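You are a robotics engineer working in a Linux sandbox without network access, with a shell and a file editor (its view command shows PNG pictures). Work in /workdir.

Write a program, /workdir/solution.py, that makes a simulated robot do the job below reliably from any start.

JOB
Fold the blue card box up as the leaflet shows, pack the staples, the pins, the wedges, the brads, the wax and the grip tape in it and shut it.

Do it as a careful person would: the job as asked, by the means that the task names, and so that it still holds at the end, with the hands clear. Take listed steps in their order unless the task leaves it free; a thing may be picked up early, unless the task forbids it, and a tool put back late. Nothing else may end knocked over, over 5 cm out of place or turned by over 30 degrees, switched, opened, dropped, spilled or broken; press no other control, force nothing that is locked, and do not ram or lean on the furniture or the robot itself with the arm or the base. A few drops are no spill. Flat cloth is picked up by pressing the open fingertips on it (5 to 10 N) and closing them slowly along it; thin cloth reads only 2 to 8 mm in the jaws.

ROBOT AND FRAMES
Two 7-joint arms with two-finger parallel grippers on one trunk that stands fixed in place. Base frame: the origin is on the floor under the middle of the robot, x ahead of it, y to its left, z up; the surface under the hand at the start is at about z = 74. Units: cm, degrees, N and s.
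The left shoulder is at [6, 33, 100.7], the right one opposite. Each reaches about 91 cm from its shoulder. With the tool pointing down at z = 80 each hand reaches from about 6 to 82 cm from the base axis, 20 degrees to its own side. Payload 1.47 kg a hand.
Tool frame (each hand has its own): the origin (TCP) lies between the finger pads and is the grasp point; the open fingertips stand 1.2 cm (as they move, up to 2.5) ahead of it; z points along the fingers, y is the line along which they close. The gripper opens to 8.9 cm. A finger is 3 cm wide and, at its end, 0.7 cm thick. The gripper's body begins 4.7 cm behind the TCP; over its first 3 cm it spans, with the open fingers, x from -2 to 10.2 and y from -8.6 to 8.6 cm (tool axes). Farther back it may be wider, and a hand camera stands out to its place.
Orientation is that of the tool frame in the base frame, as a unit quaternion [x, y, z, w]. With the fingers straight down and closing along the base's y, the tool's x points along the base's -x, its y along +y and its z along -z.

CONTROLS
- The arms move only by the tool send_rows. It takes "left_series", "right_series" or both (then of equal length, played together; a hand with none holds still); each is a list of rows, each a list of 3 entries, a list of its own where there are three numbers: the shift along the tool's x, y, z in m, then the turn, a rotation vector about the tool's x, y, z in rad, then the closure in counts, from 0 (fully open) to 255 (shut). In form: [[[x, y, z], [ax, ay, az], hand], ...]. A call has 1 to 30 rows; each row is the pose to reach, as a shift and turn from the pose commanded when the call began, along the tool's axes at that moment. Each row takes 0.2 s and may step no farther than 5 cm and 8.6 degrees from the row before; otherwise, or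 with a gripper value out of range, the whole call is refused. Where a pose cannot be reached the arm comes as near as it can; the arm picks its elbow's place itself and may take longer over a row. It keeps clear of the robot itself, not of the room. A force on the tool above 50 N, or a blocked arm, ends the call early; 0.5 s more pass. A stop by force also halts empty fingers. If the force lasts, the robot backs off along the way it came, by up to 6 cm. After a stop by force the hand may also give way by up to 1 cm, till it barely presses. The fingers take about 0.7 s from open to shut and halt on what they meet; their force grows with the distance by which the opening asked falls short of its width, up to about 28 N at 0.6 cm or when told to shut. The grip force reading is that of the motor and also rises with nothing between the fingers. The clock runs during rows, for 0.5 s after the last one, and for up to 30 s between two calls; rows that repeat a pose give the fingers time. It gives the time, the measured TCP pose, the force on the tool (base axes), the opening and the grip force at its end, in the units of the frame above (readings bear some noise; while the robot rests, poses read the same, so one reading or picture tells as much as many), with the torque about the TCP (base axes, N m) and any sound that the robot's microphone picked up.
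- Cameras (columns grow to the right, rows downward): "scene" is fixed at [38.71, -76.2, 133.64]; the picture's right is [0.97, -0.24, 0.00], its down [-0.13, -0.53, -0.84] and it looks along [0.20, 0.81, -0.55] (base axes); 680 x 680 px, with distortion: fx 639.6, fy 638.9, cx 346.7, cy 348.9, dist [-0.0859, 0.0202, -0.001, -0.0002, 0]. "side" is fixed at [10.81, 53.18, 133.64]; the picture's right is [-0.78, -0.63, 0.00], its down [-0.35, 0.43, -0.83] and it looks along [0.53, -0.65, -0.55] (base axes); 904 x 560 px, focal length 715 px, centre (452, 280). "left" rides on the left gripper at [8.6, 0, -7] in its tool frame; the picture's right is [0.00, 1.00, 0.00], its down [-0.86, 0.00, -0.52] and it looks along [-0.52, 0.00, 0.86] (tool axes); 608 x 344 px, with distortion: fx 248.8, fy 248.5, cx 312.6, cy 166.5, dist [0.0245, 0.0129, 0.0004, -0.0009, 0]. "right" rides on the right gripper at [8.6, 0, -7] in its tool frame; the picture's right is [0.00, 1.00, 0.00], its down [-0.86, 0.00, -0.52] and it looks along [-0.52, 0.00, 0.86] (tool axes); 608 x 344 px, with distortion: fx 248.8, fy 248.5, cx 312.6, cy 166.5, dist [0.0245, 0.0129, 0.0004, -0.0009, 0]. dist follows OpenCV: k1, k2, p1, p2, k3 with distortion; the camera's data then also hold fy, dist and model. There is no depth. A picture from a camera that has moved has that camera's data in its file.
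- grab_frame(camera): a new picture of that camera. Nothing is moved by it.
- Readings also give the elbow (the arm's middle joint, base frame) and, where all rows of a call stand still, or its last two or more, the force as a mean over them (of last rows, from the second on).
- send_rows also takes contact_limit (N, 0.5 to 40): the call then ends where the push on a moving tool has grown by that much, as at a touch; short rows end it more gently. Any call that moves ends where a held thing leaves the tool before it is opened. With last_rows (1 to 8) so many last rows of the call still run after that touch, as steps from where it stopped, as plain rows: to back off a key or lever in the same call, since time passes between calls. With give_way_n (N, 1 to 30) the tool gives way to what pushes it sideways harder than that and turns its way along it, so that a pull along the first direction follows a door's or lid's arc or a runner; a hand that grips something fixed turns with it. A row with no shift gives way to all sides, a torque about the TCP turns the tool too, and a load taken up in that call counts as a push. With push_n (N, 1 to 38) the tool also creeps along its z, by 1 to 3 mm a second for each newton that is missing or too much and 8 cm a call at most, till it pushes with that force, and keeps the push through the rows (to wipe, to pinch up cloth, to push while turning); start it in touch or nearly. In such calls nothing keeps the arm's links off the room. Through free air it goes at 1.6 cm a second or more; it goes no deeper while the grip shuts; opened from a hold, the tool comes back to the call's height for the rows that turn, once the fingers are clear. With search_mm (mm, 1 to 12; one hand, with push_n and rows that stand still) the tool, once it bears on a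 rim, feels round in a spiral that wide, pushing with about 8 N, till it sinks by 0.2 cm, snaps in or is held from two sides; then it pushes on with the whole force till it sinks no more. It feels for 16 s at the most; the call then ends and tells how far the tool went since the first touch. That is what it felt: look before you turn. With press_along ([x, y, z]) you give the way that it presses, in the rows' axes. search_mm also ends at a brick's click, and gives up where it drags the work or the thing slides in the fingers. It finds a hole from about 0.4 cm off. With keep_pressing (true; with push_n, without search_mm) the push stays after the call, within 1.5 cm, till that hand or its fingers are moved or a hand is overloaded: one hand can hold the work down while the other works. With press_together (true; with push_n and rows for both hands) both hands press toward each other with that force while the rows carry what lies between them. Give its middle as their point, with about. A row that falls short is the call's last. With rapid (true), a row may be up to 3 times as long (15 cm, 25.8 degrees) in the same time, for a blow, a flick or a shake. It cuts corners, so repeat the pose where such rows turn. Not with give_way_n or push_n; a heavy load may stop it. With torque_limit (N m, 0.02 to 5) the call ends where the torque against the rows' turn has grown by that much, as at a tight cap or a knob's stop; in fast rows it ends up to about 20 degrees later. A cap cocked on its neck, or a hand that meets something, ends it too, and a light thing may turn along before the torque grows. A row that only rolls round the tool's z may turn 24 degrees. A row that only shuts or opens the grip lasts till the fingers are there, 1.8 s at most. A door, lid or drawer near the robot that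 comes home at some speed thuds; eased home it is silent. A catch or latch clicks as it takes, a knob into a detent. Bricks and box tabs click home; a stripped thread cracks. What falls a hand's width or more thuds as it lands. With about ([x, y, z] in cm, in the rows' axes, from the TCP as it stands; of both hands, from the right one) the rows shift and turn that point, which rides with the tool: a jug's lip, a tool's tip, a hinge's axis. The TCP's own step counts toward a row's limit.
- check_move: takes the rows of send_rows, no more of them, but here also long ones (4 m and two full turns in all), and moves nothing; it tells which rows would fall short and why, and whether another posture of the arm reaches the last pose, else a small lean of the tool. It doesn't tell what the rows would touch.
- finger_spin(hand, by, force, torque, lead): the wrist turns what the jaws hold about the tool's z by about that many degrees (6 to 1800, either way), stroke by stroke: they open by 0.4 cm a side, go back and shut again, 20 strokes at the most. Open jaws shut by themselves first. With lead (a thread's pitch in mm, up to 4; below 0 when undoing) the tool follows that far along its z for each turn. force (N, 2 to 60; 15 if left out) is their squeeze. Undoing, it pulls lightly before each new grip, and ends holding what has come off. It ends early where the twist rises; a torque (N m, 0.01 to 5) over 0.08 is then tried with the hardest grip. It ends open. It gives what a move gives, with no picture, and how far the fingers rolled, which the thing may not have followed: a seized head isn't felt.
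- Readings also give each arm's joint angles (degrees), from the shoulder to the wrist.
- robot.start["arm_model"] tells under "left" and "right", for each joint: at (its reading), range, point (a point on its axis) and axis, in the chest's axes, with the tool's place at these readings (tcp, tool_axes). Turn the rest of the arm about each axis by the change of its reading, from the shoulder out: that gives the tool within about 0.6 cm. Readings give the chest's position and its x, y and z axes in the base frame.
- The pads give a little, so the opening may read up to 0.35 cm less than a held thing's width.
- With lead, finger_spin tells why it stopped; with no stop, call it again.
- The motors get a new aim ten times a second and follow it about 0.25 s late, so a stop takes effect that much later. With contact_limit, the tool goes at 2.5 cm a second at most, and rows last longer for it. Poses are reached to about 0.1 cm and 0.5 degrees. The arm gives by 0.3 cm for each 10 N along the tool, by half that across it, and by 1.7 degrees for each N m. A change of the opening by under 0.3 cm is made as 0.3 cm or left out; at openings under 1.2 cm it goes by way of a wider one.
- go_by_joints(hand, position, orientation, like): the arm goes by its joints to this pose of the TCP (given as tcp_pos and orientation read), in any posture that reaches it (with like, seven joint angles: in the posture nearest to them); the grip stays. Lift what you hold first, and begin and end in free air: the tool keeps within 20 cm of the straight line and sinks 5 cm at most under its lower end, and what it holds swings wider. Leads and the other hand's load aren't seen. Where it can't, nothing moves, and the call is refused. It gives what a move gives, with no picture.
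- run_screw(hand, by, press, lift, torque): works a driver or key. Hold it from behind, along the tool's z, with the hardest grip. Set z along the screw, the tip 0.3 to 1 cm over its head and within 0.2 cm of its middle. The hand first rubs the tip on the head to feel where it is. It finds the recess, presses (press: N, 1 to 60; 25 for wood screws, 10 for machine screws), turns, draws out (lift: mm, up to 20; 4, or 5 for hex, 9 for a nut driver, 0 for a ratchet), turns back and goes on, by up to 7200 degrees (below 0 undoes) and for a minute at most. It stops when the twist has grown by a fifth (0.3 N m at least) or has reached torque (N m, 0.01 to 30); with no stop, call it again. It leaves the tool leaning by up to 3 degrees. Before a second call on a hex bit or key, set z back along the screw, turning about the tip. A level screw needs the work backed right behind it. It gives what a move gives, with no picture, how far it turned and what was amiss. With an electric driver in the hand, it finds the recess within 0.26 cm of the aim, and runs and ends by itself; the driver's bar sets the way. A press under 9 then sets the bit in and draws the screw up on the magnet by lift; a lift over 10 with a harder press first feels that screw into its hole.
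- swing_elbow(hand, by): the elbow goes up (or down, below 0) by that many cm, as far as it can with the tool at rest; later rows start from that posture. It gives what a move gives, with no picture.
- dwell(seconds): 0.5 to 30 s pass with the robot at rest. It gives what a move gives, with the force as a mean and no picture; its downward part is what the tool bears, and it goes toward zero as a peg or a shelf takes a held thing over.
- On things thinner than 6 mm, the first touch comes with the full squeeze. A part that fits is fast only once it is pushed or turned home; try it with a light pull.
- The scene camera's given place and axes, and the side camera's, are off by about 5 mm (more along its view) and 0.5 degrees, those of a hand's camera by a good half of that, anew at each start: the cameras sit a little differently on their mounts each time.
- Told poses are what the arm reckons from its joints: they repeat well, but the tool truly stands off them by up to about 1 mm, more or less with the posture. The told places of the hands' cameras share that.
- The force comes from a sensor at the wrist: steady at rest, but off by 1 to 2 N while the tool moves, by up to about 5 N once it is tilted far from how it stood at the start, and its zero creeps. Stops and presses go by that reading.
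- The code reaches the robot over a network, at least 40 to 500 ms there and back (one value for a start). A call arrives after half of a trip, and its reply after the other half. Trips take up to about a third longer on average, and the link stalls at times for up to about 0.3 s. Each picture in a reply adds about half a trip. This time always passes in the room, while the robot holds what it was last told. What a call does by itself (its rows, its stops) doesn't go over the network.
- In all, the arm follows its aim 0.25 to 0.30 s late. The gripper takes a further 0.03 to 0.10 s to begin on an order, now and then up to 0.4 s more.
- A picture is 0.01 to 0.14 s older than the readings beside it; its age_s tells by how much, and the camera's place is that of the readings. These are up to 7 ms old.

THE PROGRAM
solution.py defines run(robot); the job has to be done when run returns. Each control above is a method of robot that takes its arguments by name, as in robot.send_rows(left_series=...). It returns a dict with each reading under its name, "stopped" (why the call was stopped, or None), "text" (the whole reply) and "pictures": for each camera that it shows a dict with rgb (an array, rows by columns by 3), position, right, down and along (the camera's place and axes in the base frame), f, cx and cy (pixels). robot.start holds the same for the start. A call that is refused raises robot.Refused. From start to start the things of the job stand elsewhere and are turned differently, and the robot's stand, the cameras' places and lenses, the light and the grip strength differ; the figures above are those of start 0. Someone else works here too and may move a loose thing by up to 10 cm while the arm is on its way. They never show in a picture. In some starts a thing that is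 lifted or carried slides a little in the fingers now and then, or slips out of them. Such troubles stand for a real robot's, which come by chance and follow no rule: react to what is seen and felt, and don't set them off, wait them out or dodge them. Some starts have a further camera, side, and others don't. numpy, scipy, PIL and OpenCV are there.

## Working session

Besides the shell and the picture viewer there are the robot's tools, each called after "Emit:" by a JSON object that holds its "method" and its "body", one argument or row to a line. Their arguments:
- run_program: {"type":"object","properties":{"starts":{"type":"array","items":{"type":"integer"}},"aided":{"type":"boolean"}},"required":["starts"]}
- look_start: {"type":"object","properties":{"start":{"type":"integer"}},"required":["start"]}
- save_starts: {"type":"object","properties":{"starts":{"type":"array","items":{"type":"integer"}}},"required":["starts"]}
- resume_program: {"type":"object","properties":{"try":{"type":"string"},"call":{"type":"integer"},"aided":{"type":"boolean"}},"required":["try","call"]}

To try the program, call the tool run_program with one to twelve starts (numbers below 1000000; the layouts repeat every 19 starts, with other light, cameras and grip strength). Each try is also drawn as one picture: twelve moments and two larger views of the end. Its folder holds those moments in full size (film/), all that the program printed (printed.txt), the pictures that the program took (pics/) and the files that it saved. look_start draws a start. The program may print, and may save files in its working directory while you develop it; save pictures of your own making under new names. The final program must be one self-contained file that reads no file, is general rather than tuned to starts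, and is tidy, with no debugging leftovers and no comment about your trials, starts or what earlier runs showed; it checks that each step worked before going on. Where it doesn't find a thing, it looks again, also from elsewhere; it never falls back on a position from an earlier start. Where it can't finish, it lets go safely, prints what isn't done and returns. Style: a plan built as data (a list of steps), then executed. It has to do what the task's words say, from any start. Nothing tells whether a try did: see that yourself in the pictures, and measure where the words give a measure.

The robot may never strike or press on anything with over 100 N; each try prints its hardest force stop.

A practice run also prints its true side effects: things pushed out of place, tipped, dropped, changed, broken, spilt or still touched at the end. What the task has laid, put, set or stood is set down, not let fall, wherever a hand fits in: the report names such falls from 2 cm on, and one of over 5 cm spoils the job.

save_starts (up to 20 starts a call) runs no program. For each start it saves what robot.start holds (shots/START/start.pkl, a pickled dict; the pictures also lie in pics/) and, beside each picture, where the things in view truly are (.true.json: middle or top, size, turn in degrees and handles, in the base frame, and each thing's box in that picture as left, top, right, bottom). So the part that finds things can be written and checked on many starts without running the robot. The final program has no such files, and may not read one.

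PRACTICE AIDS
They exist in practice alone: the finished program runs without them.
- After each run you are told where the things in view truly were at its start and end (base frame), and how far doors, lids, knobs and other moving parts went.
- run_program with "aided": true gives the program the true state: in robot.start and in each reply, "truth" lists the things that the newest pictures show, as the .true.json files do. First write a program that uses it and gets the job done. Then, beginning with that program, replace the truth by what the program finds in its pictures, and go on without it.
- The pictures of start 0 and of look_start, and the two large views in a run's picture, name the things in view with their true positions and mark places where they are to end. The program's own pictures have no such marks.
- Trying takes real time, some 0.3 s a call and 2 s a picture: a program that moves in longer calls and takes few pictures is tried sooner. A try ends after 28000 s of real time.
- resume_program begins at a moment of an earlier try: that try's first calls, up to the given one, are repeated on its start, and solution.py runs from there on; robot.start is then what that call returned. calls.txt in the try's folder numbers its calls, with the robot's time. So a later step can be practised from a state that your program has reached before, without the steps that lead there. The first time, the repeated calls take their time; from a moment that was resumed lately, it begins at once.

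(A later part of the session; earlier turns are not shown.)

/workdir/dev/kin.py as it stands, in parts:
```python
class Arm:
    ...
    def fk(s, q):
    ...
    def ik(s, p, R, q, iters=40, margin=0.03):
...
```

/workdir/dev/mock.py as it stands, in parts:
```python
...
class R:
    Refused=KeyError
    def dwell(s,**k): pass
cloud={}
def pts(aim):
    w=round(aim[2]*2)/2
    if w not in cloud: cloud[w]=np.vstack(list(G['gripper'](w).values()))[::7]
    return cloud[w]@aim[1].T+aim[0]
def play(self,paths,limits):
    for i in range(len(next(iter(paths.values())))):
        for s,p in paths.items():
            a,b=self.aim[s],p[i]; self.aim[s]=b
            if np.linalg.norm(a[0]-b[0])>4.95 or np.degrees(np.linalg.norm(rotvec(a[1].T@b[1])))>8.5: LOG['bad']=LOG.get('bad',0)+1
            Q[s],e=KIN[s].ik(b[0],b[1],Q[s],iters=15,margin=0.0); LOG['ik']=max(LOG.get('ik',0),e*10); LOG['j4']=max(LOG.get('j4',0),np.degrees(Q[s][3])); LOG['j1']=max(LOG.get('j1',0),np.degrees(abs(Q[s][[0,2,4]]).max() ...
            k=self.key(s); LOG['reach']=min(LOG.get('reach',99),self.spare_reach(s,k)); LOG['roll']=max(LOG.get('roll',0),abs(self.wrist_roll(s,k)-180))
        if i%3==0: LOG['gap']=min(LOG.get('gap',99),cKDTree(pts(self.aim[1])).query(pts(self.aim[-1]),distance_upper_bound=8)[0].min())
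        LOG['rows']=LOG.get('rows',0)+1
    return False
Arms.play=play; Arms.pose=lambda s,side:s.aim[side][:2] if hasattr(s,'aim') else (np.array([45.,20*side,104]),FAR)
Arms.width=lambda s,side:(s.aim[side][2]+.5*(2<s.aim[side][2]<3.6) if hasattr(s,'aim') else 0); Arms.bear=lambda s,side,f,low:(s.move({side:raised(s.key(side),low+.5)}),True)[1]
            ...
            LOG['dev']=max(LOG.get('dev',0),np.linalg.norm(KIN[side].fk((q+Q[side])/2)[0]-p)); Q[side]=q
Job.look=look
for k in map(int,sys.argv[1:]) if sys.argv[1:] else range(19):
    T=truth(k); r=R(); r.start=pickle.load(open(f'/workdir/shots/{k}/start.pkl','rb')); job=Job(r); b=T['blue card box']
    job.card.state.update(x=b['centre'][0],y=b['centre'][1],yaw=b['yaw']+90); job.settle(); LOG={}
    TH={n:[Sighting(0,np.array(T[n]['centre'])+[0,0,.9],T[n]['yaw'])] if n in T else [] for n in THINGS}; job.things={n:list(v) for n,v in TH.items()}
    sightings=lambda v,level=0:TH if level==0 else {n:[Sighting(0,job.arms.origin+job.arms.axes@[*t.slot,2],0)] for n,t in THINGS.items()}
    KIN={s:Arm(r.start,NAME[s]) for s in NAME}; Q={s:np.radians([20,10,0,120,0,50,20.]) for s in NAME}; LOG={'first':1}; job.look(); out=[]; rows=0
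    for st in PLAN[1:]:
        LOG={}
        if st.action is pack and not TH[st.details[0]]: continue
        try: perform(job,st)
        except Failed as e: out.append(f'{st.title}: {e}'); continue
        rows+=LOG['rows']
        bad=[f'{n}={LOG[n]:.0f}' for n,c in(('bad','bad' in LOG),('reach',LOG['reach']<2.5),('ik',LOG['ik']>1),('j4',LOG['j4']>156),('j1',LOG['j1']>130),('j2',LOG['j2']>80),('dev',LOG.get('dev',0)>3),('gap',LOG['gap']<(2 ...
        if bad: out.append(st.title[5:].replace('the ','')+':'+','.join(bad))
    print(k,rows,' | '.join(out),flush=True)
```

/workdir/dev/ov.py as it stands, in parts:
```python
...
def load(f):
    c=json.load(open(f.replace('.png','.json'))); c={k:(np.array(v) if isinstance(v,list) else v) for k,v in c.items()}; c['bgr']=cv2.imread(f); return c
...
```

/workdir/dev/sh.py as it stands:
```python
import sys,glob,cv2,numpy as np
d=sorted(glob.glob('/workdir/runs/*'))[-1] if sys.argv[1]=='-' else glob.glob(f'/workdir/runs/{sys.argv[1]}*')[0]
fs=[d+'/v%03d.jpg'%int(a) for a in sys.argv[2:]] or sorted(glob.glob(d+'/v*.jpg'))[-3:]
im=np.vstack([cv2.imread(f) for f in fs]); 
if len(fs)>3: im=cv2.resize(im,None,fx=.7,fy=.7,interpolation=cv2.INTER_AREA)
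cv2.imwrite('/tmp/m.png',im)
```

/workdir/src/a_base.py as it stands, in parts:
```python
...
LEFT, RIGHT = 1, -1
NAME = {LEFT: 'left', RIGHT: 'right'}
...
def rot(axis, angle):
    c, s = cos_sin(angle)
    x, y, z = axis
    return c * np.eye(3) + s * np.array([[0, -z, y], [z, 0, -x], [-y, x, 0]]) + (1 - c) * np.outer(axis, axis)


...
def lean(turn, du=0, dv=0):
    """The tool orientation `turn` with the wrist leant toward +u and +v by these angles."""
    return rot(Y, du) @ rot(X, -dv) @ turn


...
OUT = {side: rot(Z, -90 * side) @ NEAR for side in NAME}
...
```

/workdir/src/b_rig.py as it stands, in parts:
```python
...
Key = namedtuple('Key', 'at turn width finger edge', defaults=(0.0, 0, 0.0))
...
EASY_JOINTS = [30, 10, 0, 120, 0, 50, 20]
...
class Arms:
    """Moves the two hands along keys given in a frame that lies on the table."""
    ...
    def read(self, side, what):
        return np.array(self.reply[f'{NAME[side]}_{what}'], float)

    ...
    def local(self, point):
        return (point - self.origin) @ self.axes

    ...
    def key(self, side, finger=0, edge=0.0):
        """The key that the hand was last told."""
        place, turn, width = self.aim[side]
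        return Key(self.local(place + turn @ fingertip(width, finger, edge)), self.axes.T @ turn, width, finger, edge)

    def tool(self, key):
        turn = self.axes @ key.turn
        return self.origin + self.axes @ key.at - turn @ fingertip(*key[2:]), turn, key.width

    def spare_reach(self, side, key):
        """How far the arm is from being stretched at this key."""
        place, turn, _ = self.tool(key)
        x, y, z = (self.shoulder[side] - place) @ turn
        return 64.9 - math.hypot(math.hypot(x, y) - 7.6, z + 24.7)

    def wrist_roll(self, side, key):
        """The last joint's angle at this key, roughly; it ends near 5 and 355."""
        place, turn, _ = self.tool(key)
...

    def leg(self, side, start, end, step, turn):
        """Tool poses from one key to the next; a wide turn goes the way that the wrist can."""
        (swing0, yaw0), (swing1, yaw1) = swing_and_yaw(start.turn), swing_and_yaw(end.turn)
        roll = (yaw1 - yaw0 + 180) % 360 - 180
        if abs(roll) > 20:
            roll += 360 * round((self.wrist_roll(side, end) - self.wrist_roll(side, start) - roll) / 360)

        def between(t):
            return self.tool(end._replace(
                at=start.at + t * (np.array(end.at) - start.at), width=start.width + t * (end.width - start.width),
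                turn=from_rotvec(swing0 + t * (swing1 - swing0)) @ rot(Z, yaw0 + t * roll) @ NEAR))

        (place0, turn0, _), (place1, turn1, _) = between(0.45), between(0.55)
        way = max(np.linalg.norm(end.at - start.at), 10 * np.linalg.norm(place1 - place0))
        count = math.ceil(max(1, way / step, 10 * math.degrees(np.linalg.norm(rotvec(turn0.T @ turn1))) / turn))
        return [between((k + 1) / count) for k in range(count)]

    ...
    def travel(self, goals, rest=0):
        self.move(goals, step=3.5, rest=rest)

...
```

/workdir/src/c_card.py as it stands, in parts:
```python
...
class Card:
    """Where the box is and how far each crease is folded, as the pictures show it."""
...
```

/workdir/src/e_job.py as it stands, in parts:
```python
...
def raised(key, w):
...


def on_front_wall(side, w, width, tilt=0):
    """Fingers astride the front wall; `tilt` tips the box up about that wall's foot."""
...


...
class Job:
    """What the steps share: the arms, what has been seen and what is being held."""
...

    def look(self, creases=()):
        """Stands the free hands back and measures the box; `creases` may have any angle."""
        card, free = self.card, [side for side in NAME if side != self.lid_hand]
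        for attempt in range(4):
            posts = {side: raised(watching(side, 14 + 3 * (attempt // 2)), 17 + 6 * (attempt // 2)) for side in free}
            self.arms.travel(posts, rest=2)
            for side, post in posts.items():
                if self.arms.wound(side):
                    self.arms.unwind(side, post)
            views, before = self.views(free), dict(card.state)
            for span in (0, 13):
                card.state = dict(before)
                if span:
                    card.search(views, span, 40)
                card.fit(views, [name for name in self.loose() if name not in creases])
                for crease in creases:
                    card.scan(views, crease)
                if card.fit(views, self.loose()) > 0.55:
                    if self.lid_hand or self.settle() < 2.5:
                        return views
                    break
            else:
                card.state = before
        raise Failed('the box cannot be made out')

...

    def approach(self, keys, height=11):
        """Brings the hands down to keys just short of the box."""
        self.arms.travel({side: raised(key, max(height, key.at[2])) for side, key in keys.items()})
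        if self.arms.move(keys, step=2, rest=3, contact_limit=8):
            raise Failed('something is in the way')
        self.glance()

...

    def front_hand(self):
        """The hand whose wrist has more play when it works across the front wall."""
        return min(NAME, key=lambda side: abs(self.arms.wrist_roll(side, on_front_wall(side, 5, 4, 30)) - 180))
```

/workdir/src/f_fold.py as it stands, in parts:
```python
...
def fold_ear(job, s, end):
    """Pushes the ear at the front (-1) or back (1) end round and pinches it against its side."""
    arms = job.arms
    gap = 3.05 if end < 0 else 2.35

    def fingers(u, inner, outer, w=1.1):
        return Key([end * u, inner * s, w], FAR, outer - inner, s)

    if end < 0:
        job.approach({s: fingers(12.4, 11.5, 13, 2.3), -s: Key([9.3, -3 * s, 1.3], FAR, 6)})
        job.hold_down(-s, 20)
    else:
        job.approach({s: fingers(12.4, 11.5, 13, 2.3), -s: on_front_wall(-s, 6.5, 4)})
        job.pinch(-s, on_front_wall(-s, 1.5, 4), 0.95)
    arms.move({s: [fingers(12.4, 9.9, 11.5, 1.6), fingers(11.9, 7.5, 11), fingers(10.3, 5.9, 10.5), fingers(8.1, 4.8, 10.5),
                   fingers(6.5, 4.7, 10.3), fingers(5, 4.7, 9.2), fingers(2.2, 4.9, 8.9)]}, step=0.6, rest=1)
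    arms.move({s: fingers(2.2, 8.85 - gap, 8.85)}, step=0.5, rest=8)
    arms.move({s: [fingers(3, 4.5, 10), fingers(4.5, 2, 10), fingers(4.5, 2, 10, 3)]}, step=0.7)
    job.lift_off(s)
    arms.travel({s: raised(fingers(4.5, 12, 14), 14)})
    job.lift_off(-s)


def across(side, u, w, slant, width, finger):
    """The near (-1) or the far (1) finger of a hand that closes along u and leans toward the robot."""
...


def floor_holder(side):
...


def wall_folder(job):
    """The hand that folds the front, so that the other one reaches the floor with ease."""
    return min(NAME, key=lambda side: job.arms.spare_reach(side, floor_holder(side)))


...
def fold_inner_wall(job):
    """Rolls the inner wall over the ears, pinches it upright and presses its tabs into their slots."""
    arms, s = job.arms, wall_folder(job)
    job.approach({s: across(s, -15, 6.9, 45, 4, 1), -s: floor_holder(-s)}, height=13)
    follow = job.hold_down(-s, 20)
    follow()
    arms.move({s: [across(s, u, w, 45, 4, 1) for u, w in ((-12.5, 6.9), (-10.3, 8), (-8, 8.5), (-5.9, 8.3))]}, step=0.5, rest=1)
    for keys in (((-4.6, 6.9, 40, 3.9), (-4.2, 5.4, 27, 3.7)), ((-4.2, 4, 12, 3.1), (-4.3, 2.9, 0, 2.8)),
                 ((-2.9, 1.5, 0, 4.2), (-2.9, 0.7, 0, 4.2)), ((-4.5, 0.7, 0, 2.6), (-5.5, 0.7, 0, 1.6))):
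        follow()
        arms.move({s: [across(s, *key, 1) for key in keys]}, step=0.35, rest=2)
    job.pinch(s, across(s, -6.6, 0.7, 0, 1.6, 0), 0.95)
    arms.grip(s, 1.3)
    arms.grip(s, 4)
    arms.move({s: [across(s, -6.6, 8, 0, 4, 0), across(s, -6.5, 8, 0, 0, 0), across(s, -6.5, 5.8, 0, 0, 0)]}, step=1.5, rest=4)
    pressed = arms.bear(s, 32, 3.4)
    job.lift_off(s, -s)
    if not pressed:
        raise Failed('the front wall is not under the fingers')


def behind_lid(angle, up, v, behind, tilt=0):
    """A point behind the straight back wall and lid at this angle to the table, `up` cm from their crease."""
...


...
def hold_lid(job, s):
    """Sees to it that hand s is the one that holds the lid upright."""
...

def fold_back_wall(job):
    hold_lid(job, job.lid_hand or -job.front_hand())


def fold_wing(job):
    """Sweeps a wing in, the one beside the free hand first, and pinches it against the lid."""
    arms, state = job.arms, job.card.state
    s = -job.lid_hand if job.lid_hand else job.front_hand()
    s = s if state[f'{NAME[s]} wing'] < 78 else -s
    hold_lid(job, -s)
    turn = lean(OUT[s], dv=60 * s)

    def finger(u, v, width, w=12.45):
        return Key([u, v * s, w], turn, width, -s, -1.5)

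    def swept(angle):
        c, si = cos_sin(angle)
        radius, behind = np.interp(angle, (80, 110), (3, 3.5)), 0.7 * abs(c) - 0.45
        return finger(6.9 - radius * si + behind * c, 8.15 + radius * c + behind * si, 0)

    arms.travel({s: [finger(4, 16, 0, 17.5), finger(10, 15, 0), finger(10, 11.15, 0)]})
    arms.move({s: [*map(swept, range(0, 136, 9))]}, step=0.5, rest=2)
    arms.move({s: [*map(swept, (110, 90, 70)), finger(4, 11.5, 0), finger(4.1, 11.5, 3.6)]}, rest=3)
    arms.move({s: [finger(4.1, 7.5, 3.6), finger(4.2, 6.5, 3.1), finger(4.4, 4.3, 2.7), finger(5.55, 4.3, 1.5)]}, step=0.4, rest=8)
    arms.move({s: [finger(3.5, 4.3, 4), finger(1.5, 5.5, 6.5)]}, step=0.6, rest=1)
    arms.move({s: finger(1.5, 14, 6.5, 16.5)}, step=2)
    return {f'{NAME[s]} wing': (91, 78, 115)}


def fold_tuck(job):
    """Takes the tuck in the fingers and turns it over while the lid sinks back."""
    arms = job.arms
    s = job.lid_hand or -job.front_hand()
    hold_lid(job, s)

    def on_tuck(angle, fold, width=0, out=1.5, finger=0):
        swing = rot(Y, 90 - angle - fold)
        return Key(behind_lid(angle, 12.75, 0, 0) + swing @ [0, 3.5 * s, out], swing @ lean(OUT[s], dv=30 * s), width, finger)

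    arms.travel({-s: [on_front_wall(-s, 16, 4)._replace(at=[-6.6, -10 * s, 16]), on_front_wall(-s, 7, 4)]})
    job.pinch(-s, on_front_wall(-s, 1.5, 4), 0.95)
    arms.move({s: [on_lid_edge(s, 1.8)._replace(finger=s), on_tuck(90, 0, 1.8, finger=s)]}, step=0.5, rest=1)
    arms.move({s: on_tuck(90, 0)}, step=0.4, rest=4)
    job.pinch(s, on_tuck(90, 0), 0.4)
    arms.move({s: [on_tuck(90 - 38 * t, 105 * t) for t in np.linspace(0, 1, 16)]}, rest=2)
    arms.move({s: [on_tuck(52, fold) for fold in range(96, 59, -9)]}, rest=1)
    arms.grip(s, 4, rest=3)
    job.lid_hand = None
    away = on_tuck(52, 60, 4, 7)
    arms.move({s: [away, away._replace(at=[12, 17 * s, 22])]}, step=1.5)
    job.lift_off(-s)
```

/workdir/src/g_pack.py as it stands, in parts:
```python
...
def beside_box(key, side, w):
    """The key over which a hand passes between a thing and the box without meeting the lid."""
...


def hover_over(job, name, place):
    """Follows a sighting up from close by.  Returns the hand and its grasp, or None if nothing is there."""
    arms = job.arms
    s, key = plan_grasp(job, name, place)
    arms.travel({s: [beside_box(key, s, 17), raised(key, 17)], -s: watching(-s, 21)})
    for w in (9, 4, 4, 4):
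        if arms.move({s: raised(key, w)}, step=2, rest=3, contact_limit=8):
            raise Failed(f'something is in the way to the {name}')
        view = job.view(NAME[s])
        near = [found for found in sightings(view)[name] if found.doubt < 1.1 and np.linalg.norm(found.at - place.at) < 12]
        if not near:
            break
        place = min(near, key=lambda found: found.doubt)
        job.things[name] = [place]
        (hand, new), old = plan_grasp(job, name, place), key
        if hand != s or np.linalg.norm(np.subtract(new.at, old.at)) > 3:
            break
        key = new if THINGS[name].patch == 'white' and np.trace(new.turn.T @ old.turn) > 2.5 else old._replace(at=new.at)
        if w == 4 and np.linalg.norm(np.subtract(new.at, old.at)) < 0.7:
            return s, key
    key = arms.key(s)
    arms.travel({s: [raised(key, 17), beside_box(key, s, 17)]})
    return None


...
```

```bash
cd /workdir; cat > dev/sub.py <<'EOF'
def sub(f,a,b,n=1):
    f='/workdir/'+f; s=open(f).read(); assert a in s,(f,a); open(f,'w').write(s.replace(a,b) if n==0 else s.replace(a,b,n))
EOF
python3 - <<'EOF'
exec(open('/workdir/dev/sub.py').read())
sub('src/b_rig.py','''    def leg(self''','''    def ease(self, side, key):
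        """How far the arm is at this key from being stretched, doubled up or twisted to its end, in cm or so."""
        spare = self.spare_reach(side, key)
        return min(spare, 50 - spare, (195 - abs(self.wrist_roll(side, key) - 180)) / 5)

    def share_out(self, first, second):
        """The hand for the keys that `first` gives for a side, while the other hand takes those of `second`."""
        return max(NAME, key=lambda s: min(self.ease(side, key) for side, keys in ((s, first), (-s, second)) for key in keys(side)))

    def leg(self''')
sub('src/f_fold.py','''    """The hand that folds the front, so that the other one reaches the floor with ease."""
    return min(NAME, key=lambda side: job.arms.spare_reach(side, floor_holder(side)))
''','''    return job.arms.share_out(lambda side: [across(side, -15, 7, 45, 4, 1)], lambda side: [floor_holder(side)])
''')
sub('src/e_job.py','''

    def front_hand(self):
        """The hand whose wrist has more play when it works across the front wall."""
        return min(NAME, key=lambda side: abs(self.arms.wrist_roll(side, on_front_wall(side, 5, 4, 30)) - 180))
''','\n')
sub('src/f_fold.py','''def fold_back_wall(job):
    hold_lid(job, job.lid_hand or -job.front_hand())
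''','''def fold_back_wall(job):
    hold_lid(job, job.lid_hand or job.arms.share_out(
        lambda side: [Key([18, 10 * side, 2], lean(OUT[side], dv=40 * side))], lambda side: [on_front_wall(side, 1.5, 0, 18)]))
''')
sub('src/f_fold.py','''    s = -job.lid_hand if job.lid_hand else job.front_hand()
''','''    s = -(job.lid_hand or LEFT)
''')
sub('src/f_fold.py','''    arms = job.arms
    s = job.lid_hand or -job.front_hand()
    hold_lid(job, s)

    def on_tuck(angle, fold, width=0, out=1.5, finger=0):
        swing = rot(Y, 90 - angle - fold)
        return Key(behind_lid(angle, 12.75, 0, 0) + swing @ [0, 3.5 * s, out], swing @ lean(OUT[s], dv=30 * s), width, finger)
''','''    arms = job.arms

    def on_tuck(angle, fold, width=0, out=1.5, finger=0, side=None):
        swing, side = rot(Y, 90 - angle - fold), side or s
        return Key(behind_lid(angle, 12.75, 0, 0) + swing @ [0, 3.5 * side, out], swing @ lean(OUT[side], dv=30 * side), width, finger)

    s = arms.share_out(lambda side: [on_tuck(52, 105, side=side)], lambda side: [on_front_wall(side, 1.5, 0)])
    hold_lid(job, s)''')
sub('dev/mock.py',"LOG['j4']>156","LOG['j4']>176")
sub('dev/mock.py',"""LOG['gap']=min(LOG.get('gap',99),cKDTree(pts(self.aim[1])).query(pts(self.aim[-1]),distance_upper_bound=8)[0].min())""","""
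            d=cKDTree(pts(self.aim[1])).query(pts(self.aim[-1]),distance_upper_bound=8)[0]
            if d.min()<LOG.get('gap',99): LOG['gap']=d.min(); LOG['where']=(self.local(pts(self.aim[-1])[d.argmin()]).round(1),self.key(1).at.round(1),self.key(-1).at.round(1))""")
sub('dev/mock.py',"        if bad: out","        if LOG['gap']<.7 and k==17: print(st.title,LOG['where'])\n        if bad: out")
sub('dev/mock.py',"(2.5 if k==17 else 1)","(2.5 if k==17 else 0)")
EOF
cat > dev/m <<'EOF'
cd /workdir/dev; (python3 mock.py 0 1 2 3 4 5 6 7 8 > /tmp/a.txt & python3 mock.py 9 10 11 12 13 14 15 16 17 18 > /tmp/b.txt; wait); cat /tmp/a.txt /tmp/b.txt
EOF
chmod +x dev/m; dev/m
```

```text
Traceback (most recent call last):
  File "/workdir/dev/mock.py", line 55, in <module>
    bad=[f'{n}={LOG[n]:.0f}' for n,c in(('bad','bad' in LOG),('reach',LOG['reach']<2.5),('ik',LOG['ik']>1),('j4',LOG['j4']>176),('j1',LOG['j1']>130),('j2',LOG['j2']>80),('dev',LOG.get('dev',0)>3),('gap',LOG['gap']<(2.5 if k==17 else 0))) if c]
                                                                                                                                                                                                           ~~~^^^^^^^
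KeyError: 'gap'
Traceback (most recent call last):
  File "/workdir/dev/mock.py", line 55, in <module>
    bad=[f'{n}={LOG[n]:.0f}' for n,c in(('bad','bad' in LOG),('reach',LOG['reach']<2.5),('ik',LOG['ik']>1),('j4',LOG['j4']>176),('j1',LOG['j1']>130),('j2',LOG['j2']>80),('dev',LOG.get('dev',0)>3),('gap',LOG['gap']<(2.5 if k==17 else 0))) if c]
                                                                                                                                                                                                           ~~~^^^^^^^
KeyError: 'gap'
```

```bash
cd /workdir; python3 - <<'EOF'
exec(open('/workdir/dev/sub.py').read())
sub('dev/mock.py',"        rows+=LOG['rows']","        rows+=LOG['rows']; LOG.setdefault('gap',9)")
EOF
dev/m
```

```text
0 2457 
1 2419 wedges:reach=1
2 2461 wax:reach=2
3 2439 inner wall in:j1=175,dev=30 | left back ear in:reach=2 | one wing in:reach=1 | tuck in:ik=2,dev=20 | brads:j1=134,dev=20
4 2416 tuck in:j1=169,dev=15 | lid:j1=145,dev=17
5 2466 tuck in:dev=4
6 2452 tuck in:ik=60,j1=175,dev=13 | lid:j1=151,dev=16
7 2411 tuck in:j1=174
8 2430 
9 2437 tuck in:ik=10,j1=175,dev=13
10 2440 tuck in:j1=175 | lid:j1=161,dev=11
11 2406 right side up:j1=142 | back wall up:j1=131 | other wing in:j1=132,j2=91,dev=30 | tuck in:ik=3,j1=137,dev=19
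12 2257 pack the wedges: the left arm does not reach far enough
13 2410 right front ear in:reach=2
14 2420 one wing in:reach=2 | tuck in:dev=7
15 2429 right side up:j1=133 | other wing in:j1=131 | tuck in:j1=170,dev=12 | lid:j4=180,j1=175,dev=3
16 2427 tuck in:j1=175
fold the left side up (array([-1.6,  0.9,  6.5]), array([0. , 4.1, 4. ]), array([-0. ,  0.5, -0.9]))
fold the right side up (array([ 0.7, -1.3,  6.4]), array([ 0. , -0.5, -0.9]), array([-0. , -4.1,  4. ]))
fold the inner wall in (array([ 0.8, -5.3, 24.7]), array([-5. ,  2.2, 12.8]), array([ 4.4, -4.7, 13.5]))
17 2464 left side up:gap=1 | right side up:gap=1 | inner wall in:gap=0 | tuck in:j1=174
18 2413 left front ear in:j4=176 | tuck in:j1=175 | grip tape:j4=181 | lid:j1=132
```

```bash
cd /workdir/dev; python3 - <<'EOF'
import json,glob,numpy as np,math
for k in range(19):
    T={}
    for f in glob.glob(f'/workdir/shots/{k}/pics/*.true.json'):
        for t in json.load(open(f))['things']: T[t['name']]=t
    b=T['blue card box']; a=math.radians(b['yaw']+90); R=np.array([[math.cos(a),-math.sin(a)],[math.sin(a),math.cos(a)]])
    s=''
    for n in('staples','pins','wedges','brads','wax','grip tape'):
        if n in T:
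            c=np.array(T[n]['centre'][:2]); l=(c-b['centre'][:2])@R
            d=[np.linalg.norm(c-[6,33*x]) for x in(1,-1)]
            s+=f" {n[:2]}({l[0]:.0f},{l[1]:.0f}|{d[0]:.0f},{d[1]:.0f})"
    print(k,[round(np.linalg.norm(np.array(b['centre'][:2])-[6,33*x])) for x in(1,-1)],s)
EOF
```

```text
0 [63, 51]  st(-2,27|44,64) pi(1,-19|79,50) we(6,20|53,66) br(13,-20|87,62) wa(-13,20|39,51) gr(20,21|66,78)
1 [51, 57]  st(-3,20|40,70) pi(19,-27|83,64) we(26,14|70,86) br(2,-30|73,46) wa(-5,-20|61,42) gr(12,21|55,80)
2 [56, 55]  st(-7,25|40,69) pi(-11,-17|60,36) we(-7,18|42,64) br(-8,-29|71,35) wa(24,-17|85,69) gr(11,22|58,78)
3 [59, 46]  st(-21,7|37,47) pi(3,-24|72,29) we(-4,22|54,64) br(29,-14|91,57) wa(4,-32|78,27) gr(-12,20|46,61)
4 [47, 51]  st(-0,24|30,65) pi(2,-30|75,47) we(11,20|41,70) br(-9,-20|61,35) wa(-0,-22|66,44) gr(21,17|52,78)
5 [60, 47]  st(20,22|59,74) pi(-7,-16|72,38) we(-2,27|38,58) br(10,-27|89,57) wa(15,-18|84,60) gr(-11,21|37,47)
6 [50, 49]  st(8,22|38,66) pi(-5,-19|66,40) we(-2,23|30,60) br(14,-24|78,60) wa(-13,-23|68,32) gr(16,23|44,73)
7 [55, 42]  st(-7,22|36,54) pi(-9,-16|63,26) we(18,23|58,71) br(13,-19|78,46) wa(-0,-23|73,33) gr(7,21|49,61)
8 [45, 51]  st(8,19|49,72) pi(26,-14|75,59) we(-16,19|25,64) br(11,-27|70,40) wa(15,-18|67,47) gr(-3,17|38,65)
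9 [46, 51]  st(4,18|37,65) pi(25,-30|85,67) we(20,20|52,79) br(-0,-21|64,42) wa(-11,-18|57,33) gr(-5,21|28,62)
10 [49, 60]  st(-12,18|27,59) pi(-23,-23|62,32) we(0,23|34,72) br(-6,-29|71,49) wa(8,-18|68,63) gr(-6,26|27,69)
11 [48, 50]  st(9,17|37,64) pi(-21,-21|66,31) we(27,14|52,80) br(-15,-14|59,35) wa(2,-25|73,53) gr(13,25|34,71)
12 [61, 48]  st(2,18|52,61) pi(5,-21|80,47) we(22,17|70,76) br(6,-30|88,49) wa(-3,-26|80,39) gr(-10,22|40,56)
13 [64, 53]  st(-15,21|39,54) pi(6,-32|93,56) we(-17,13|43,46) br(7,-24|87,56) wa(-2,-29|85,47) gr(1,21|52,65)
14 [56, 55]  st(14,18|50,73) pi(-8,-21|73,47) we(2,17|42,62) br(-17,-11|61,37) wa(-21,-27|77,38) gr(6,24|40,68)
15 [53, 43]  st(11,17|43,59) pi(-21,-24|75,25) we(22,17|51,69) br(11,-23|79,54) wa(-8,-20|72,35) gr(2,25|31,56)
16 [57, 50]  st(-13,16|39,56) pi(-4,-32|75,31) we(10,25|60,76) br(1,-20|70,39) wa(-20,7|37,46) gr(-21,19|30,58)
17 [50, 50]  st(-4,22|35,64) pi(27,-18|82,67) we(-11,24|27,63) br(12,-19|72,52) wa(3,-23|69,43) gr(4,26|41,72)
18 [40, 49]  st(32,17|59,85) pi(-14,-16|49,28) we(13,24|39,76) br(-1,-18|56,38) wa(13,-17|62,51) gr(-6,30|20,70)
```

```bash
cd /workdir; python3 - <<'EOF'
exec(open('/workdir/dev/sub.py').read())
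sub('src/e_job.py','''            self.arms.travel(posts, rest=2)
''','''            self.arms.travel({side: [post._replace(turn=self.arms.key(side).turn), post] for side, post in posts.items()}, rest=2)
''')
sub('src/e_job.py','''    def approach(self, keys, height=11):
        """Brings the hands down to keys just short of the box."""
        self.arms.travel({side: raised(key, max(height, key.at[2])) for side, key in keys.items()})
''','''    def approach(self, keys):
        """Brings the hands over the box one by one, and down to keys just short of it."""
        for side, key in keys.items():
            self.arms.unwind(side, raised(key, 14))
''')
sub('src/f_fold.py',', height=13)',')')
sub('src/f_fold.py','on_tuck(52, 105, side=side)','on_tuck(36, 105, side=side)')
sub('src/f_fold.py','on_tuck(90 - 38 * t, 105 * t)','on_tuck(90 - 54 * t, 105 * t)')
sub('src/f_fold.py','[on_tuck(52, fold) for fold in range(96, 59, -9)]','[on_tuck(36 + 10 * t, 105 - 45 * t) for t in np.linspace(0, 1, 6)]')
sub('src/f_fold.py','on_tuck(52, 60, 4, 7)','on_tuck(46, 60, 4, 7)')
sub('src/g_pack.py','[beside_box(key, s, 17), raised(key, 17)], -s','[beside_box(key, s, 17), raised(key, 11)], -s')
sub('src/g_pack.py','arms.travel({s: [raised(key, 17), beside_box(key, s, 17)]})','arms.travel({s: [raised(key, 10), beside_box(key, s, 17)]})')
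sub('dev/mock.py',"Job.look=look","""Job.look=look
def unwind(self,side,key):
    p,Rm,_=self.tool(key._replace(width=self.aim[side][2])); like=np.radians(EASY_JOINTS); best=None
    for j7 in(-100,20,120):
        q=like.copy(); q[6]=np.radians(j7); q,e=KIN[side].ik(p,Rm,q,iters=100)
        c=e*10+np.linalg.norm(q-like)
        if best is None or c<best[0]: best=c,q,e
    _,q,e=best; LOG['ik']=max(LOG.get('ik',0),e*10); p0=self.aim[side][0]
    for t in np.linspace(0,1,9):
        a,Ra=KIN[side].fk(t*q+(1-t)*Q[side])[:2]; tt=np.clip((a-p0)@(p-p0)/max(1e-6,(p-p0)@(p-p0)),0,1)
        LOG['dev']=max(LOG.get('dev',0),np.linalg.norm(a-p0-tt*(p-p0))/3); LOG['sink']=max(LOG.get('sink',0),min(p[2],p0[2])-a[2])
        d=cKDTree(pts((a,Ra,self.aim[side][2]))).query(pts(self.aim[-side]),distance_upper_bound=8)[0].min(); LOG['jgap']=min(LOG.get('jgap',9),d)
    Q[side]=q; self.aim[side]=(p,Rm,self.aim[side][2])
Arms.unwind=unwind""")
sub('dev/mock.py',"('dev',LOG.get('dev',0)>3)","('dev',LOG.get('dev',0)>3),('sink',LOG.get('sink',0)>3),('jgap',LOG.get('jgap',9)<2)")
EOF
dev/m
```

```text
0 2328 
1 2290 wedges:reach=2
2 2331 tuck in:j1=140
3 2309 front wall up:dev=3 | inner wall in:j1=131 | left back ear in:reach=1 | one wing in:reach=1 | tuck in:j1=175
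4 2288 tuck in:j1=169 | lid:j1=145,dev=17
5 2337 
6 2322 tuck in:j1=168 | lid:j1=151,dev=16
7 2283 
8 2303 tuck in:j1=168
9 2307 tuck in:j1=161
10 2310 tuck in:j1=160 | lid:j1=161,dev=11
11 2276 right side up:j1=141 | other wing in:j4=179,j1=131,j2=89,dev=29 | tuck in:ik=51,j1=174,dev=17
12 2253 wedges:reach=1
13 2281 right front ear in:reach=2
14 2290 one wing in:reach=2
15 2300 left side up:dev=3 | right side up:j1=134 | other wing in:j1=153,j2=85,dev=34 | lid:j4=180,j1=175,dev=3
16 2297 tuck in:j1=155
fold the left side up (array([-1.6,  0.9,  6.5]), array([0. , 4.1, 4. ]), array([-0. ,  0.5, -0.9]))
fold the right side up (array([ 0.7, -1.3,  6.4]), array([ 0. , -0.5, -0.9]), array([-0. , -4.1,  4. ]))
fold the inner wall in (array([ 0.8, -5.3, 24.7]), array([-5. ,  2.2, 12.8]), array([ 4.4, -4.7, 13.5]))
17 2335 left side up:gap=1 | right side up:gap=1 | inner wall in:gap=0 | tuck in:j1=149
18 2317 tuck in:j1=164 | staples:j1=146,dev=20 | grip tape:j4=181 | lid:j1=132
```

```bash
cd /workdir; python3 - <<'EOF'
exec(open('/workdir/dev/sub.py').read())
sub('src/e_job.py','''                    self.arms.unwind(side, post)
''','''                    aloft = post._replace(at=[0, 22 * side, 38])
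                    self.arms.travel({side: aloft})
                    self.arms.unwind(side, aloft)
                    self.arms.travel({side: post}, rest=2)
''')
s=open('/workdir/dev/mock.py').read()
a=s.index('def look(s'); b=s.index('Job.look=look')
s=s[:a]+"""Arms.read=lambda s,side,what:np.degrees(Q[side])
Job.views=lambda s,sides=NAME:[]; Card.fit=lambda s,*a,**k:1; Card.scan=lambda *a:None
look=Job.look
"""+s[b:]
s=s.replace("    return False\nArms.play","    if os.environ.get('V') and os.environ['V'] in LOG.get('title',''): print('   ',*(f'{NAME[s][0]} {self.key(s).at.round(0)} {np.degrees(Q[s]).round().astype(int)}' for s in paths),round(LOG['ik']))\n    return False\nArms.play")
s=s.replace("        LOG={}\n","        LOG={'title':st.title}\n")
open('/workdir/dev/mock.py','w').write(s)
EOF
cd dev; V=tuck python3 mock.py 11 3;  V=shut python3 mock.py 15
```

```text
    l [ 7.  9. 24.] [ 18 -28   3 147  31  40 122] 0
    l [ 7.  5. 16.] [ 23 -13   4 147  40  25 116] 0
    l [ 7.  5. 16.] [ 23 -14   4 147  40  25 116] 0
    r [ 7. -5. 16.] [21 22  6 98 31 66 70] 0
    r [  7. -15.  22.] [13 24  2 86 28 81 66] 0
    r [-7. -3.  7.] [ 31   5  10 135  -1  40 100] 0
    r [-7. -3.  2.] [ 32  13   9 137  -4  31 102] 0
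    r [-7. -3.  2.] [ 32  13   9 137  -4  31 102] 0
    l [ 6.  3. 19.] [ 22 -16   6 145  35  29 123] 0
    l [ 7.  3. 19.] [ 22 -15   5 144  35  29 121] 0
    l [ 7.  3. 19.] [ 22 -15   5 144  35  29 121] 0
    l [ 7.  3. 19.] [ 22 -15   5 144  35  29 121] 0
    l [20.  4. 11.] [-93 -38 116 152  -1 -40 153] 0
    l [19.  4. 14.] [-148   -2  171  139   44    8   99] 1
    l [19.  3. 14.] [-148   -2  171  139   44    8   98] 1
    l [12. 17. 22.] [-160   41  171  162   13   27  119] 1
    r [-7. -3. 12.] [ 31  -1  10 132   0  48  99] 1
    l [ 3. 14. 17.] [-144   28  171  152    2   46  147] r [  3. -14.  17.] [ 19  13   4 106  12  63  75] 1
    l [-0. 22. 38.] [-147   47  173  128    1   88  150] 1
    l [ 3. 14. 17.] [ 12 -28  13 151  18  47 135] 1
11 2464 right side up:j1=141 | other wing in:j4=180,j1=149,j2=88,dev=12 | tuck in:ik=1,j1=175,dev=8,sink=24
    r [ 7. -9. 24.] [ 11 -25  -7 144  29  46 110] 0
    r [ 7. -5. 16.] [ 17 -13  -6 145  40  32 103] 0
    r [ 7. -5. 16.] [ 17 -13  -6 145  40  32 103] 0
    l [ 7.  5. 16.] [27 39  6 74 28 70 79] 0
    l [ 7. 15. 22.] [19 41  5 61 27 85 76] 0
    l [-7.  4.  7.] [ 44  20   3 115  -1  45 104] 0
    l [-7.  4.  2.] [ 44  26   2 116  -2  38 104] 0
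    l [-7.  4.  2.] [ 44  26   2 116  -2  38 104] 0
    r [ 6. -3. 19.] [ 17 -15  -4 143  35  35 110] 0
    r [ 7. -4. 19.] [ 16 -14  -4 142  36  35 109] 0
    r [ 7. -4. 19.] [ 16 -14  -4 142  36  35 109] 0
    r [ 7. -4. 19.] [ 16 -14  -4 142  36  35 109] 0
    r [20. -3. 11.] [ 74  20 -62 133 175  19 -44] 0
    r [19. -3. 14.] [ 28   4 -19 134  53  17  80] 0
    r [19. -3. 14.] [ 28   4 -19 134  53  17  80] 0
    r [ 12. -17.  22.] [ 13 -34 -19 156  17  31 100] 0
    l [-7.  4. 12.] [ 43  15   3 112  -1  53 104] 0
    l [ 3. 14. 17.] [28 28  2 85 12 68 82] r [  3. -14.  17.] [  9 -26   0 150  12  49 124] 0
3 2465 front wall up:reach=1 | inner wall in:j1=131 | left back ear in:reach=1 | one wing in:reach=1 | tuck in:j1=175
    l [23. 15. 12.] [ 118  -22 -102  140   20    8   10] r [-11.  -0.   3.] [  66  -13  -34  166 -116   12  -59] 0
    l [23.  4. 12.] [ 158  -24 -132  126   13    7   26] 0
    r [-8.  0.  3.] [  68   -8  -36  161 -119   10  -55] 0
    l [ 9.  4. 16.] [112  -7 -74 138  39  17  24] 0
    l [ 2. -0. 13.] [ 99  31 -60 105  30  62  50] 0
    l [4. 0. 7.] [ 83  38 -50 101  42  65  39] 0
    r [-11.   0.   7.] [  78  -27  -41  163  -35   35 -135] 0
    r [-7.  0.  6.] [  84  -14  -48  157  -28   27 -143] 0
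    l [ 4. -0.  6.] [ 84  38 -50 102  42  64  39] r [-7.  0.  5.] [  85  -13  -49  157  -27   26 -143] 0
    l [3. 0. 6.] [ 84  39 -49 102  43  63  39] 0
    r [-12.  -0.   6.] [  77  -27  -40  166  -37   33 -134] 0
    l [ 3. -0.  5.] [ 93  39 -53 108  39  53  44] 0
    r [-10. -14.  17.] [ 13 -28   3 149   1  59  81] 0
    l [-4. -0.  6.] [104  35 -56 113  37  52  52] 0
    l [-4. -0.  5.] [103  36 -55 113  38  51  51] 0
    l [-4. -0. 12.] [109  29 -62 111  30  59  56] 0
    l [ 3. 14. 17.] [ 148   37 -118  139   48   59  115] r [  3. -14.  17.] [ 10   0   1 123  14  60  72] 0
    l [-0. 22. 38.] [ 156   47 -149  120   34   96  118] 0
    l [ 3. 14. 17.] [ 20 -17  17 142  15  44 139] 0
15 2536 right side up:j1=134 | lid:j4=179,j1=158,dev=7,sink=21
```

```bash
cd /workdir; python3 - <<'EOF'
exec(open('/workdir/dev/sub.py').read())
sub('src/b_rig.py','min(spare, 50 - spare, (195 - abs(self.wrist_roll(side, key) - 180)) / 5)','min(spare, (54 - spare) / 3, (195 - abs(self.wrist_roll(side, key) - 180)) / 5)')
sub('src/e_job.py','''                    self.arms.travel({side: aloft})
''','''                    self.arms.travel({side: aloft})
                    self.robot.swing_elbow(hand=NAME[side], by=30)
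''')
sub('dev/mock.py',"    def dwell(s,**k): pass","    def dwell(s,**k): pass\n    def swing_elbow(s,**k): pass")
sub('dev/mock.py',"LOG['j1']>130","LOG['j1']>165")
EOF
dev/m; dev/b "verbose=1, resume=('034',143)"
```

```text
0 2498 
1 2478 wedges:reach=2
2 2519 
3 2432 front wall up:reach=1 | left back ear in:reach=1 | one wing in:reach=1 | tuck in:reach=2 | grip tape:reach=1
4 2460 
5 2557 
6 2476 tuck in:j1=168 | lid:dev=7,sink=20
7 2472 
8 2506 
9 2447 
10 2481 
11 2464 other wing in:j4=180,j2=88,dev=12 | tuck in:ik=1,j1=175,dev=8,sink=24
12 2457 wedges:reach=1
13 2405 right front ear in:reach=2
14 2541 one wing in:reach=2
15 2503 lid:j4=179,dev=7,sink=21
16 2484 
fold the left side up (array([-1.6,  0.9,  6.5]), array([0. , 4.1, 4. ]), array([-0. ,  0.5, -0.9]))
fold the right side up (array([ 0.7, -1.3,  6.4]), array([ 0. , -0.5, -0.9]), array([-0. , -4.1,  4. ]))
17 2475 left side up:gap=1 | right side up:gap=1 | inner wall in:gap=2
18 2521 grip tape:j4=181
```

Emit:
{"method": "resume_program", "body": {
  "try": "034_start17",
  "call": 143,
  "aided": true
}}

```text
start 17: the program ran to its end; ended at 621 s after 175 calls; force stops 0; side effects: none; picture: runs/038_start17/film.png
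truly, at the start (base frame, cm): blue card box middle [43.6, 0.2, 74.1], turned -88.0 degrees; staples middle [39.2, 21.8, 74.9], turned -104.0 degrees; blue card box inside top [43.8, 0.2, 74.3], turned -88.0 degrees; pins middle [71.4, -16.6, 74.9], turned -67.0 degrees; wedges middle [31.6, 24.2, 74.9], turned -45.0 degrees; brads middle [56.2, -18.8, 74.9], turned 31.0 degrees; wax middle [47.7, -22.3, 74.9], turned -1.0 degrees; grip tape middle [46.8, 25.9, 74.9], turned -151.0 degrees; blue card box left back ear middle [52.5, 11.5, 74.1], turned to 0.0 degrees (shut 90.0, open 0.0); blue card box left lid wing middle [61.7, 10.8, 74.1], turned to 0.0 degrees (shut 90.0, open 0.0); blue card box right side middle [44.0, -10.9, 74.1], turned to 0.0 degrees (shut 90.0, open 0.0); blue card box left side middle [43.3, 11.3, 74.1], turned to 0.0 degrees (shut 90.0, open 0.0); blue card box right front ear middle [34.5, -11.2, 74.1], turned to -0.0 degrees (shut 90.0, open 0.0); blue card box right back ear middle [53.2, -10.6, 74.1], turned to 0.0 degrees (shut 90.0, open 0.0); blue card box lid middle [61.7, 0.8, 74.1], turned to -0.0 degrees (shut 90.0, open 0.0); blue card box back wall middle [52.9, 0.5, 74.1], turned to -0.0 degrees (shut 90.0, open 0.0)
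truly, at the end (base frame, cm): blue card box middle [35.5, -2.9, 74.1], turned -76.0 degrees; staples middle [39.2, 21.8, 74.9], turned -104.0 degrees; blue card box inside top [35.6, -2.9, 74.3], turned -76.0 degrees; pins middle [71.4, -16.6, 74.9], turned -67.0 degrees; wedges middle [31.6, 24.2, 74.9], turned -45.0 degrees; brads middle [56.2, -18.8, 74.9], turned 31.0 degrees; wax middle [47.7, -22.3, 74.9], turned -1.0 degrees; grip tape middle [46.8, 25.9, 74.9], turned -151.0 degrees; blue card box right lid wing middle [51.4, -7.3, 83.1], turned to 90.8 degrees (shut 90.0, open 0.0); blue card box left lid wing middle [48.1, 10.6, 81.8], turned to 1.3 degrees (shut 90.0, open 0.0); blue card box right side middle [37.6, -11.3, 76.6], turned to 89.7 degrees (shut 90.0, open 0.0); blue card box left side middle [33.4, 5.5, 76.6], turned to 89.0 degrees (shut 90.0, open 0.0); blue card box right back ear middle [43.3, -7.1, 76.6], turned to 90.0 degrees (shut 90.0, open 0.0); blue card box left back ear middle [40.5, 4.5, 76.6], turned to 88.3 degrees (shut 90.0, open 0.0); blue card box right front ear middle [30.5, -10.1, 76.6], turned to 89.6 degrees (shut 90.0, open 0.0); blue card box left front ear middle [27.7, 1.1, 76.6], turned to 89.6 degrees (shut 90.0, open 0.0)
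truly, parts that move: blue card box left back ear turns from 90 (shut) to 0 (open) degrees: 0 at the start, 0 to 160.7 on the way, 88.3 at the end; blue card box left lid wing turns from 90 (shut) to 0 (open) degrees: 0 at the start, 0 to 5.1 on the way, 1.3 at the end; blue card box right side turns from 90 (shut) to 0 (open) degrees: 0 at the start, 0 to 89.9 on the way, 89.7 at the end; blue card box left side turns from 90 (shut) to 0 (open) degrees: 0 at the start, 0 to 89.2 on the way, 89 at the end; blue card box right front ear turns from 90 (shut) to 0 (open) degrees: -0 at the start, -0 to 104.4 on the way, 89.6 at the end; blue card box right back ear turns from 90 (shut) to 0 (open) degrees: 0 at the start, 0 to 158.3 on the way, 90 at the end; blue card box lid turns from 90 (shut) to 0 (open) degrees: -0 at the start, -0.2 to 8.9 on the way, 0.4 at the end; blue card box back wall turns from 90 (shut) to 0 (open) degrees: -0 at the start, -0 to 83.6 on the way, 40.9 at the end
row 1 [-33.6, 12.2, 57.6, 122.3, 26.5, 41.9, 94.7] [-26.7, -17.2, 28.3, 103.9, 19.9, 91.2, 90.3]
  [250 t=515 v8] back wall up: q=0.77 err(-0.1,0.3,-0) bw=82/83 lid=7/6 lbe=89/89 rbe=90/90
   reach[261] right hand out of reach, approached as far as the arm can row 1 [-33.6, 12.2, 57.5, 122.3, 26.6, 41.9, 94.6] [-23.4, -16.6, 25.8, 103.9, 18.9, 91.0, 91.0]
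  [265 t=551 v9] fold one wing in: q=0.76 err(-0.2,0.3,0) bw=78/82 lid=11/8 lbe=89/89 rbe=90/90 rw=122/91
Trouble in "fold one wing in": the right wing is at 122 degrees
   reach[270] left hand out of reach, approached as far as the arm can row 1 [-34.0, -20.0, 32.3, 105.1, 22.6, 92.5, 88.6] [-17.8, -3.1, 37.1, 126.8, 16.4, 53.0, 98.8]
   reach[274] right hand out of reach, approached as far as the arm can row 1 [-29.6, -5.7, 47.6, 128.2, 19.7, 53.4, 97.4] [-21.2, -16.4, 24.0, 104.0, 18.4, 90.7, 91.4]
   reach[282] left hand out of reach, approached as far as the arm can row 1 [13.1, -42.7, 4.6, 125.5, 13.4, 90.9, 121.4] [-15.3, -14.6, 32.8, 136.0, 23.6, 58.0, 79.8]
   reach[286] right hand out of reach, approached as far as the arm can row 1 [-32.3, -47.5, 54.9, 145.9, 52.1, 69.5, 96.6] [-18.9, -21.5, 18.2, 108.1, 18.2, 95.5, 75.1]
  [291 t=589 v10] fold one wing in: q=0.87 err(0.0,0.1,-0) bw=43 lbe=89/88 rbe=90/90 rw=93/91
Trouble in "fold one wing in": it found no way there; nothing moved
   reach[295] left hand out of reach, approached as far as the arm can row 1 [-0.9, -44.1, 12.1, 125.0, 19.5, 93.6, 114.3] [-13.3, -14.6, 31.1, 136.2, 23.1, 57.8, 80.2]
  [300 t=600 v11] fold one wing in: q=0.86 err(0.0,0.2,-0) bw=43 lbe=91/88 rbe=90/90 rw=93/91
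Trouble in "fold one wing in": it found no way there; nothing moved
   reach[304] left hand out of reach, approached as far as the arm can row 1 [-0.9, -44.2, 12.0, 125.1, 19.5, 93.5, 114.1] [-13.3, -14.6, 31.1, 136.2, 23.1, 57.8, 80.2]
  [309 t=610 v12] fold one wing in: q=0.86 err(0.0,0.1,-0) bw=43 lbe=90/88 rbe=90/90 rw=93/91
Trouble in "fold one wing in": it found no way there; nothing moved
   reach[313] left hand out of reach, approached as far as the arm can row 1 [-1.5, -44.4, 12.4, 125.1, 19.8, 93.7, 113.8] [-13.3, -14.6, 31.0, 136.2, 23.1, 57.8, 80.2]
  [318 t=620 v13] fold one wing in: q=0.85 err(0.0,0.2,-0) bw=43 lbe=90/88 rbe=90/90 rw=92/91
Not done: fold one wing in; fold the other wing in; fold the tuck in; pack the staples; pack the pins; pack the wedges; pack the brads; pack the wax; pack the grip tape; shut the lid
calls 318 sim 620 real 335
```

```bash
cd /workdir; head -22 runs/038_start17/printed.txt | cut -c1-220; python3 dev/sh.py 038 2 8 9 10
```

```text
   glance v1 q=0.84 d= [-0.   -0.03  0.11]
   heard[165] click, click
   reach[173] left hand out of reach, approached as far as the arm can row 1 [-135.9, 20.4, 151.6, 107.1, 1.9, 87.2, 108.8] [19.5, -2.0, 0.1, 126.3, 14.2, 52.9, 99.5]
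  [178 t=370 v2] inner wall in: q=0.90 err(-0.0,0.2,-1) wt=96/89 ls=96/89
   glance v3 q=0.75 d= [-0.08  0.07 -0.3 ]
   reach[196] right hand out of reach, approached as far as the arm can row 1 [19.8, -4.3, -1.1, 129.0, 14.3, 52.0, 101.7] [-18.8, -15.2, 22.5, 103.3, 17.8, 90.6, 91.7]
  [201 t=417 v4] left back ear in: q=0.93 err(-0.0,0.2,-0) lbe=88/88
   glance v5 q=0.72 d= [-0.07 -0.    0.1 ]
   reach[221] left hand out of reach, approached as far as the arm can row 1 [-33.5, -20.2, 31.9, 105.4, 22.4, 92.2, 88.5] [21.0, -2.0, -1.1, 126.4, 14.0, 52.7, 100.7]
  [226 t=466 v6] right back ear in: q=0.95 err(-0.0,0.1,-0) lbe=89/88 rbe=90/90
   glance v7 q=0.85 d= [-0.01  0.16 -0.42]
   reach[246] right hand out of reach, approached as far as the arm can row 1 [-33.6, 12.2, 57.6, 122.3, 26.5, 41.9, 94.7] [-26.7, -17.2, 28.3, 103.9, 19.9, 91.2, 90.3]
  [250 t=515 v8] back wall up: q=0.77 err(-0.1,0.3,-0) bw=82/83 lid=7/6 lbe=89/89 rbe=90/90
   reach[261] right hand out of reach, approached as far as the arm can row 1 [-33.6, 12.2, 57.5, 122.3, 26.6, 41.9, 94.6] [-23.4, -16.6, 25.8, 103.9, 18.9, 91.0, 91.0]
  [265 t=551 v9] fold one wing in: q=0.76 err(-0.2,0.3,0) bw=78/82 lid=11/8 lbe=89/89 rbe=90/90 rw=122/91
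Trouble in "fold one wing in": the right wing is at 122 degrees
   reach[270] left hand out of reach, approached as far as the arm can row 1 [-34.0, -20.0, 32.3, 105.1, 22.6, 92.5, 88.6] [-17.8, -3.1, 37.1, 126.8, 16.4, 53.0, 98.8]
   reach[274] right hand out of reach, approached as far as the arm can row 1 [-29.6, -5.7, 47.6, 128.2, 19.7, 53.4, 97.4] [-21.2, -16.4, 24.0, 104.0, 18.4, 90.7, 91.4]
   reach[282] left hand out of reach, approached as far as the arm can row 1 [13.1, -42.7, 4.6, 125.5, 13.4, 90.9, 121.4] [-15.3, -14.6, 32.8, 136.0, 23.6, 58.0, 79.8]
   reach[286] right hand out of reach, approached as far as the arm can row 1 [-32.3, -47.5, 54.9, 145.9, 52.1, 69.5, 96.6] [-18.9, -21.5, 18.2, 108.1, 18.2, 95.5, 75.1]
  [291 t=589 v10] fold one wing in: q=0.87 err(0.0,0.1,-0) bw=43 lbe=89/88 rbe=90/90 rw=93/91
Trouble in "fold one wing in": it found no way there; nothing moved
```

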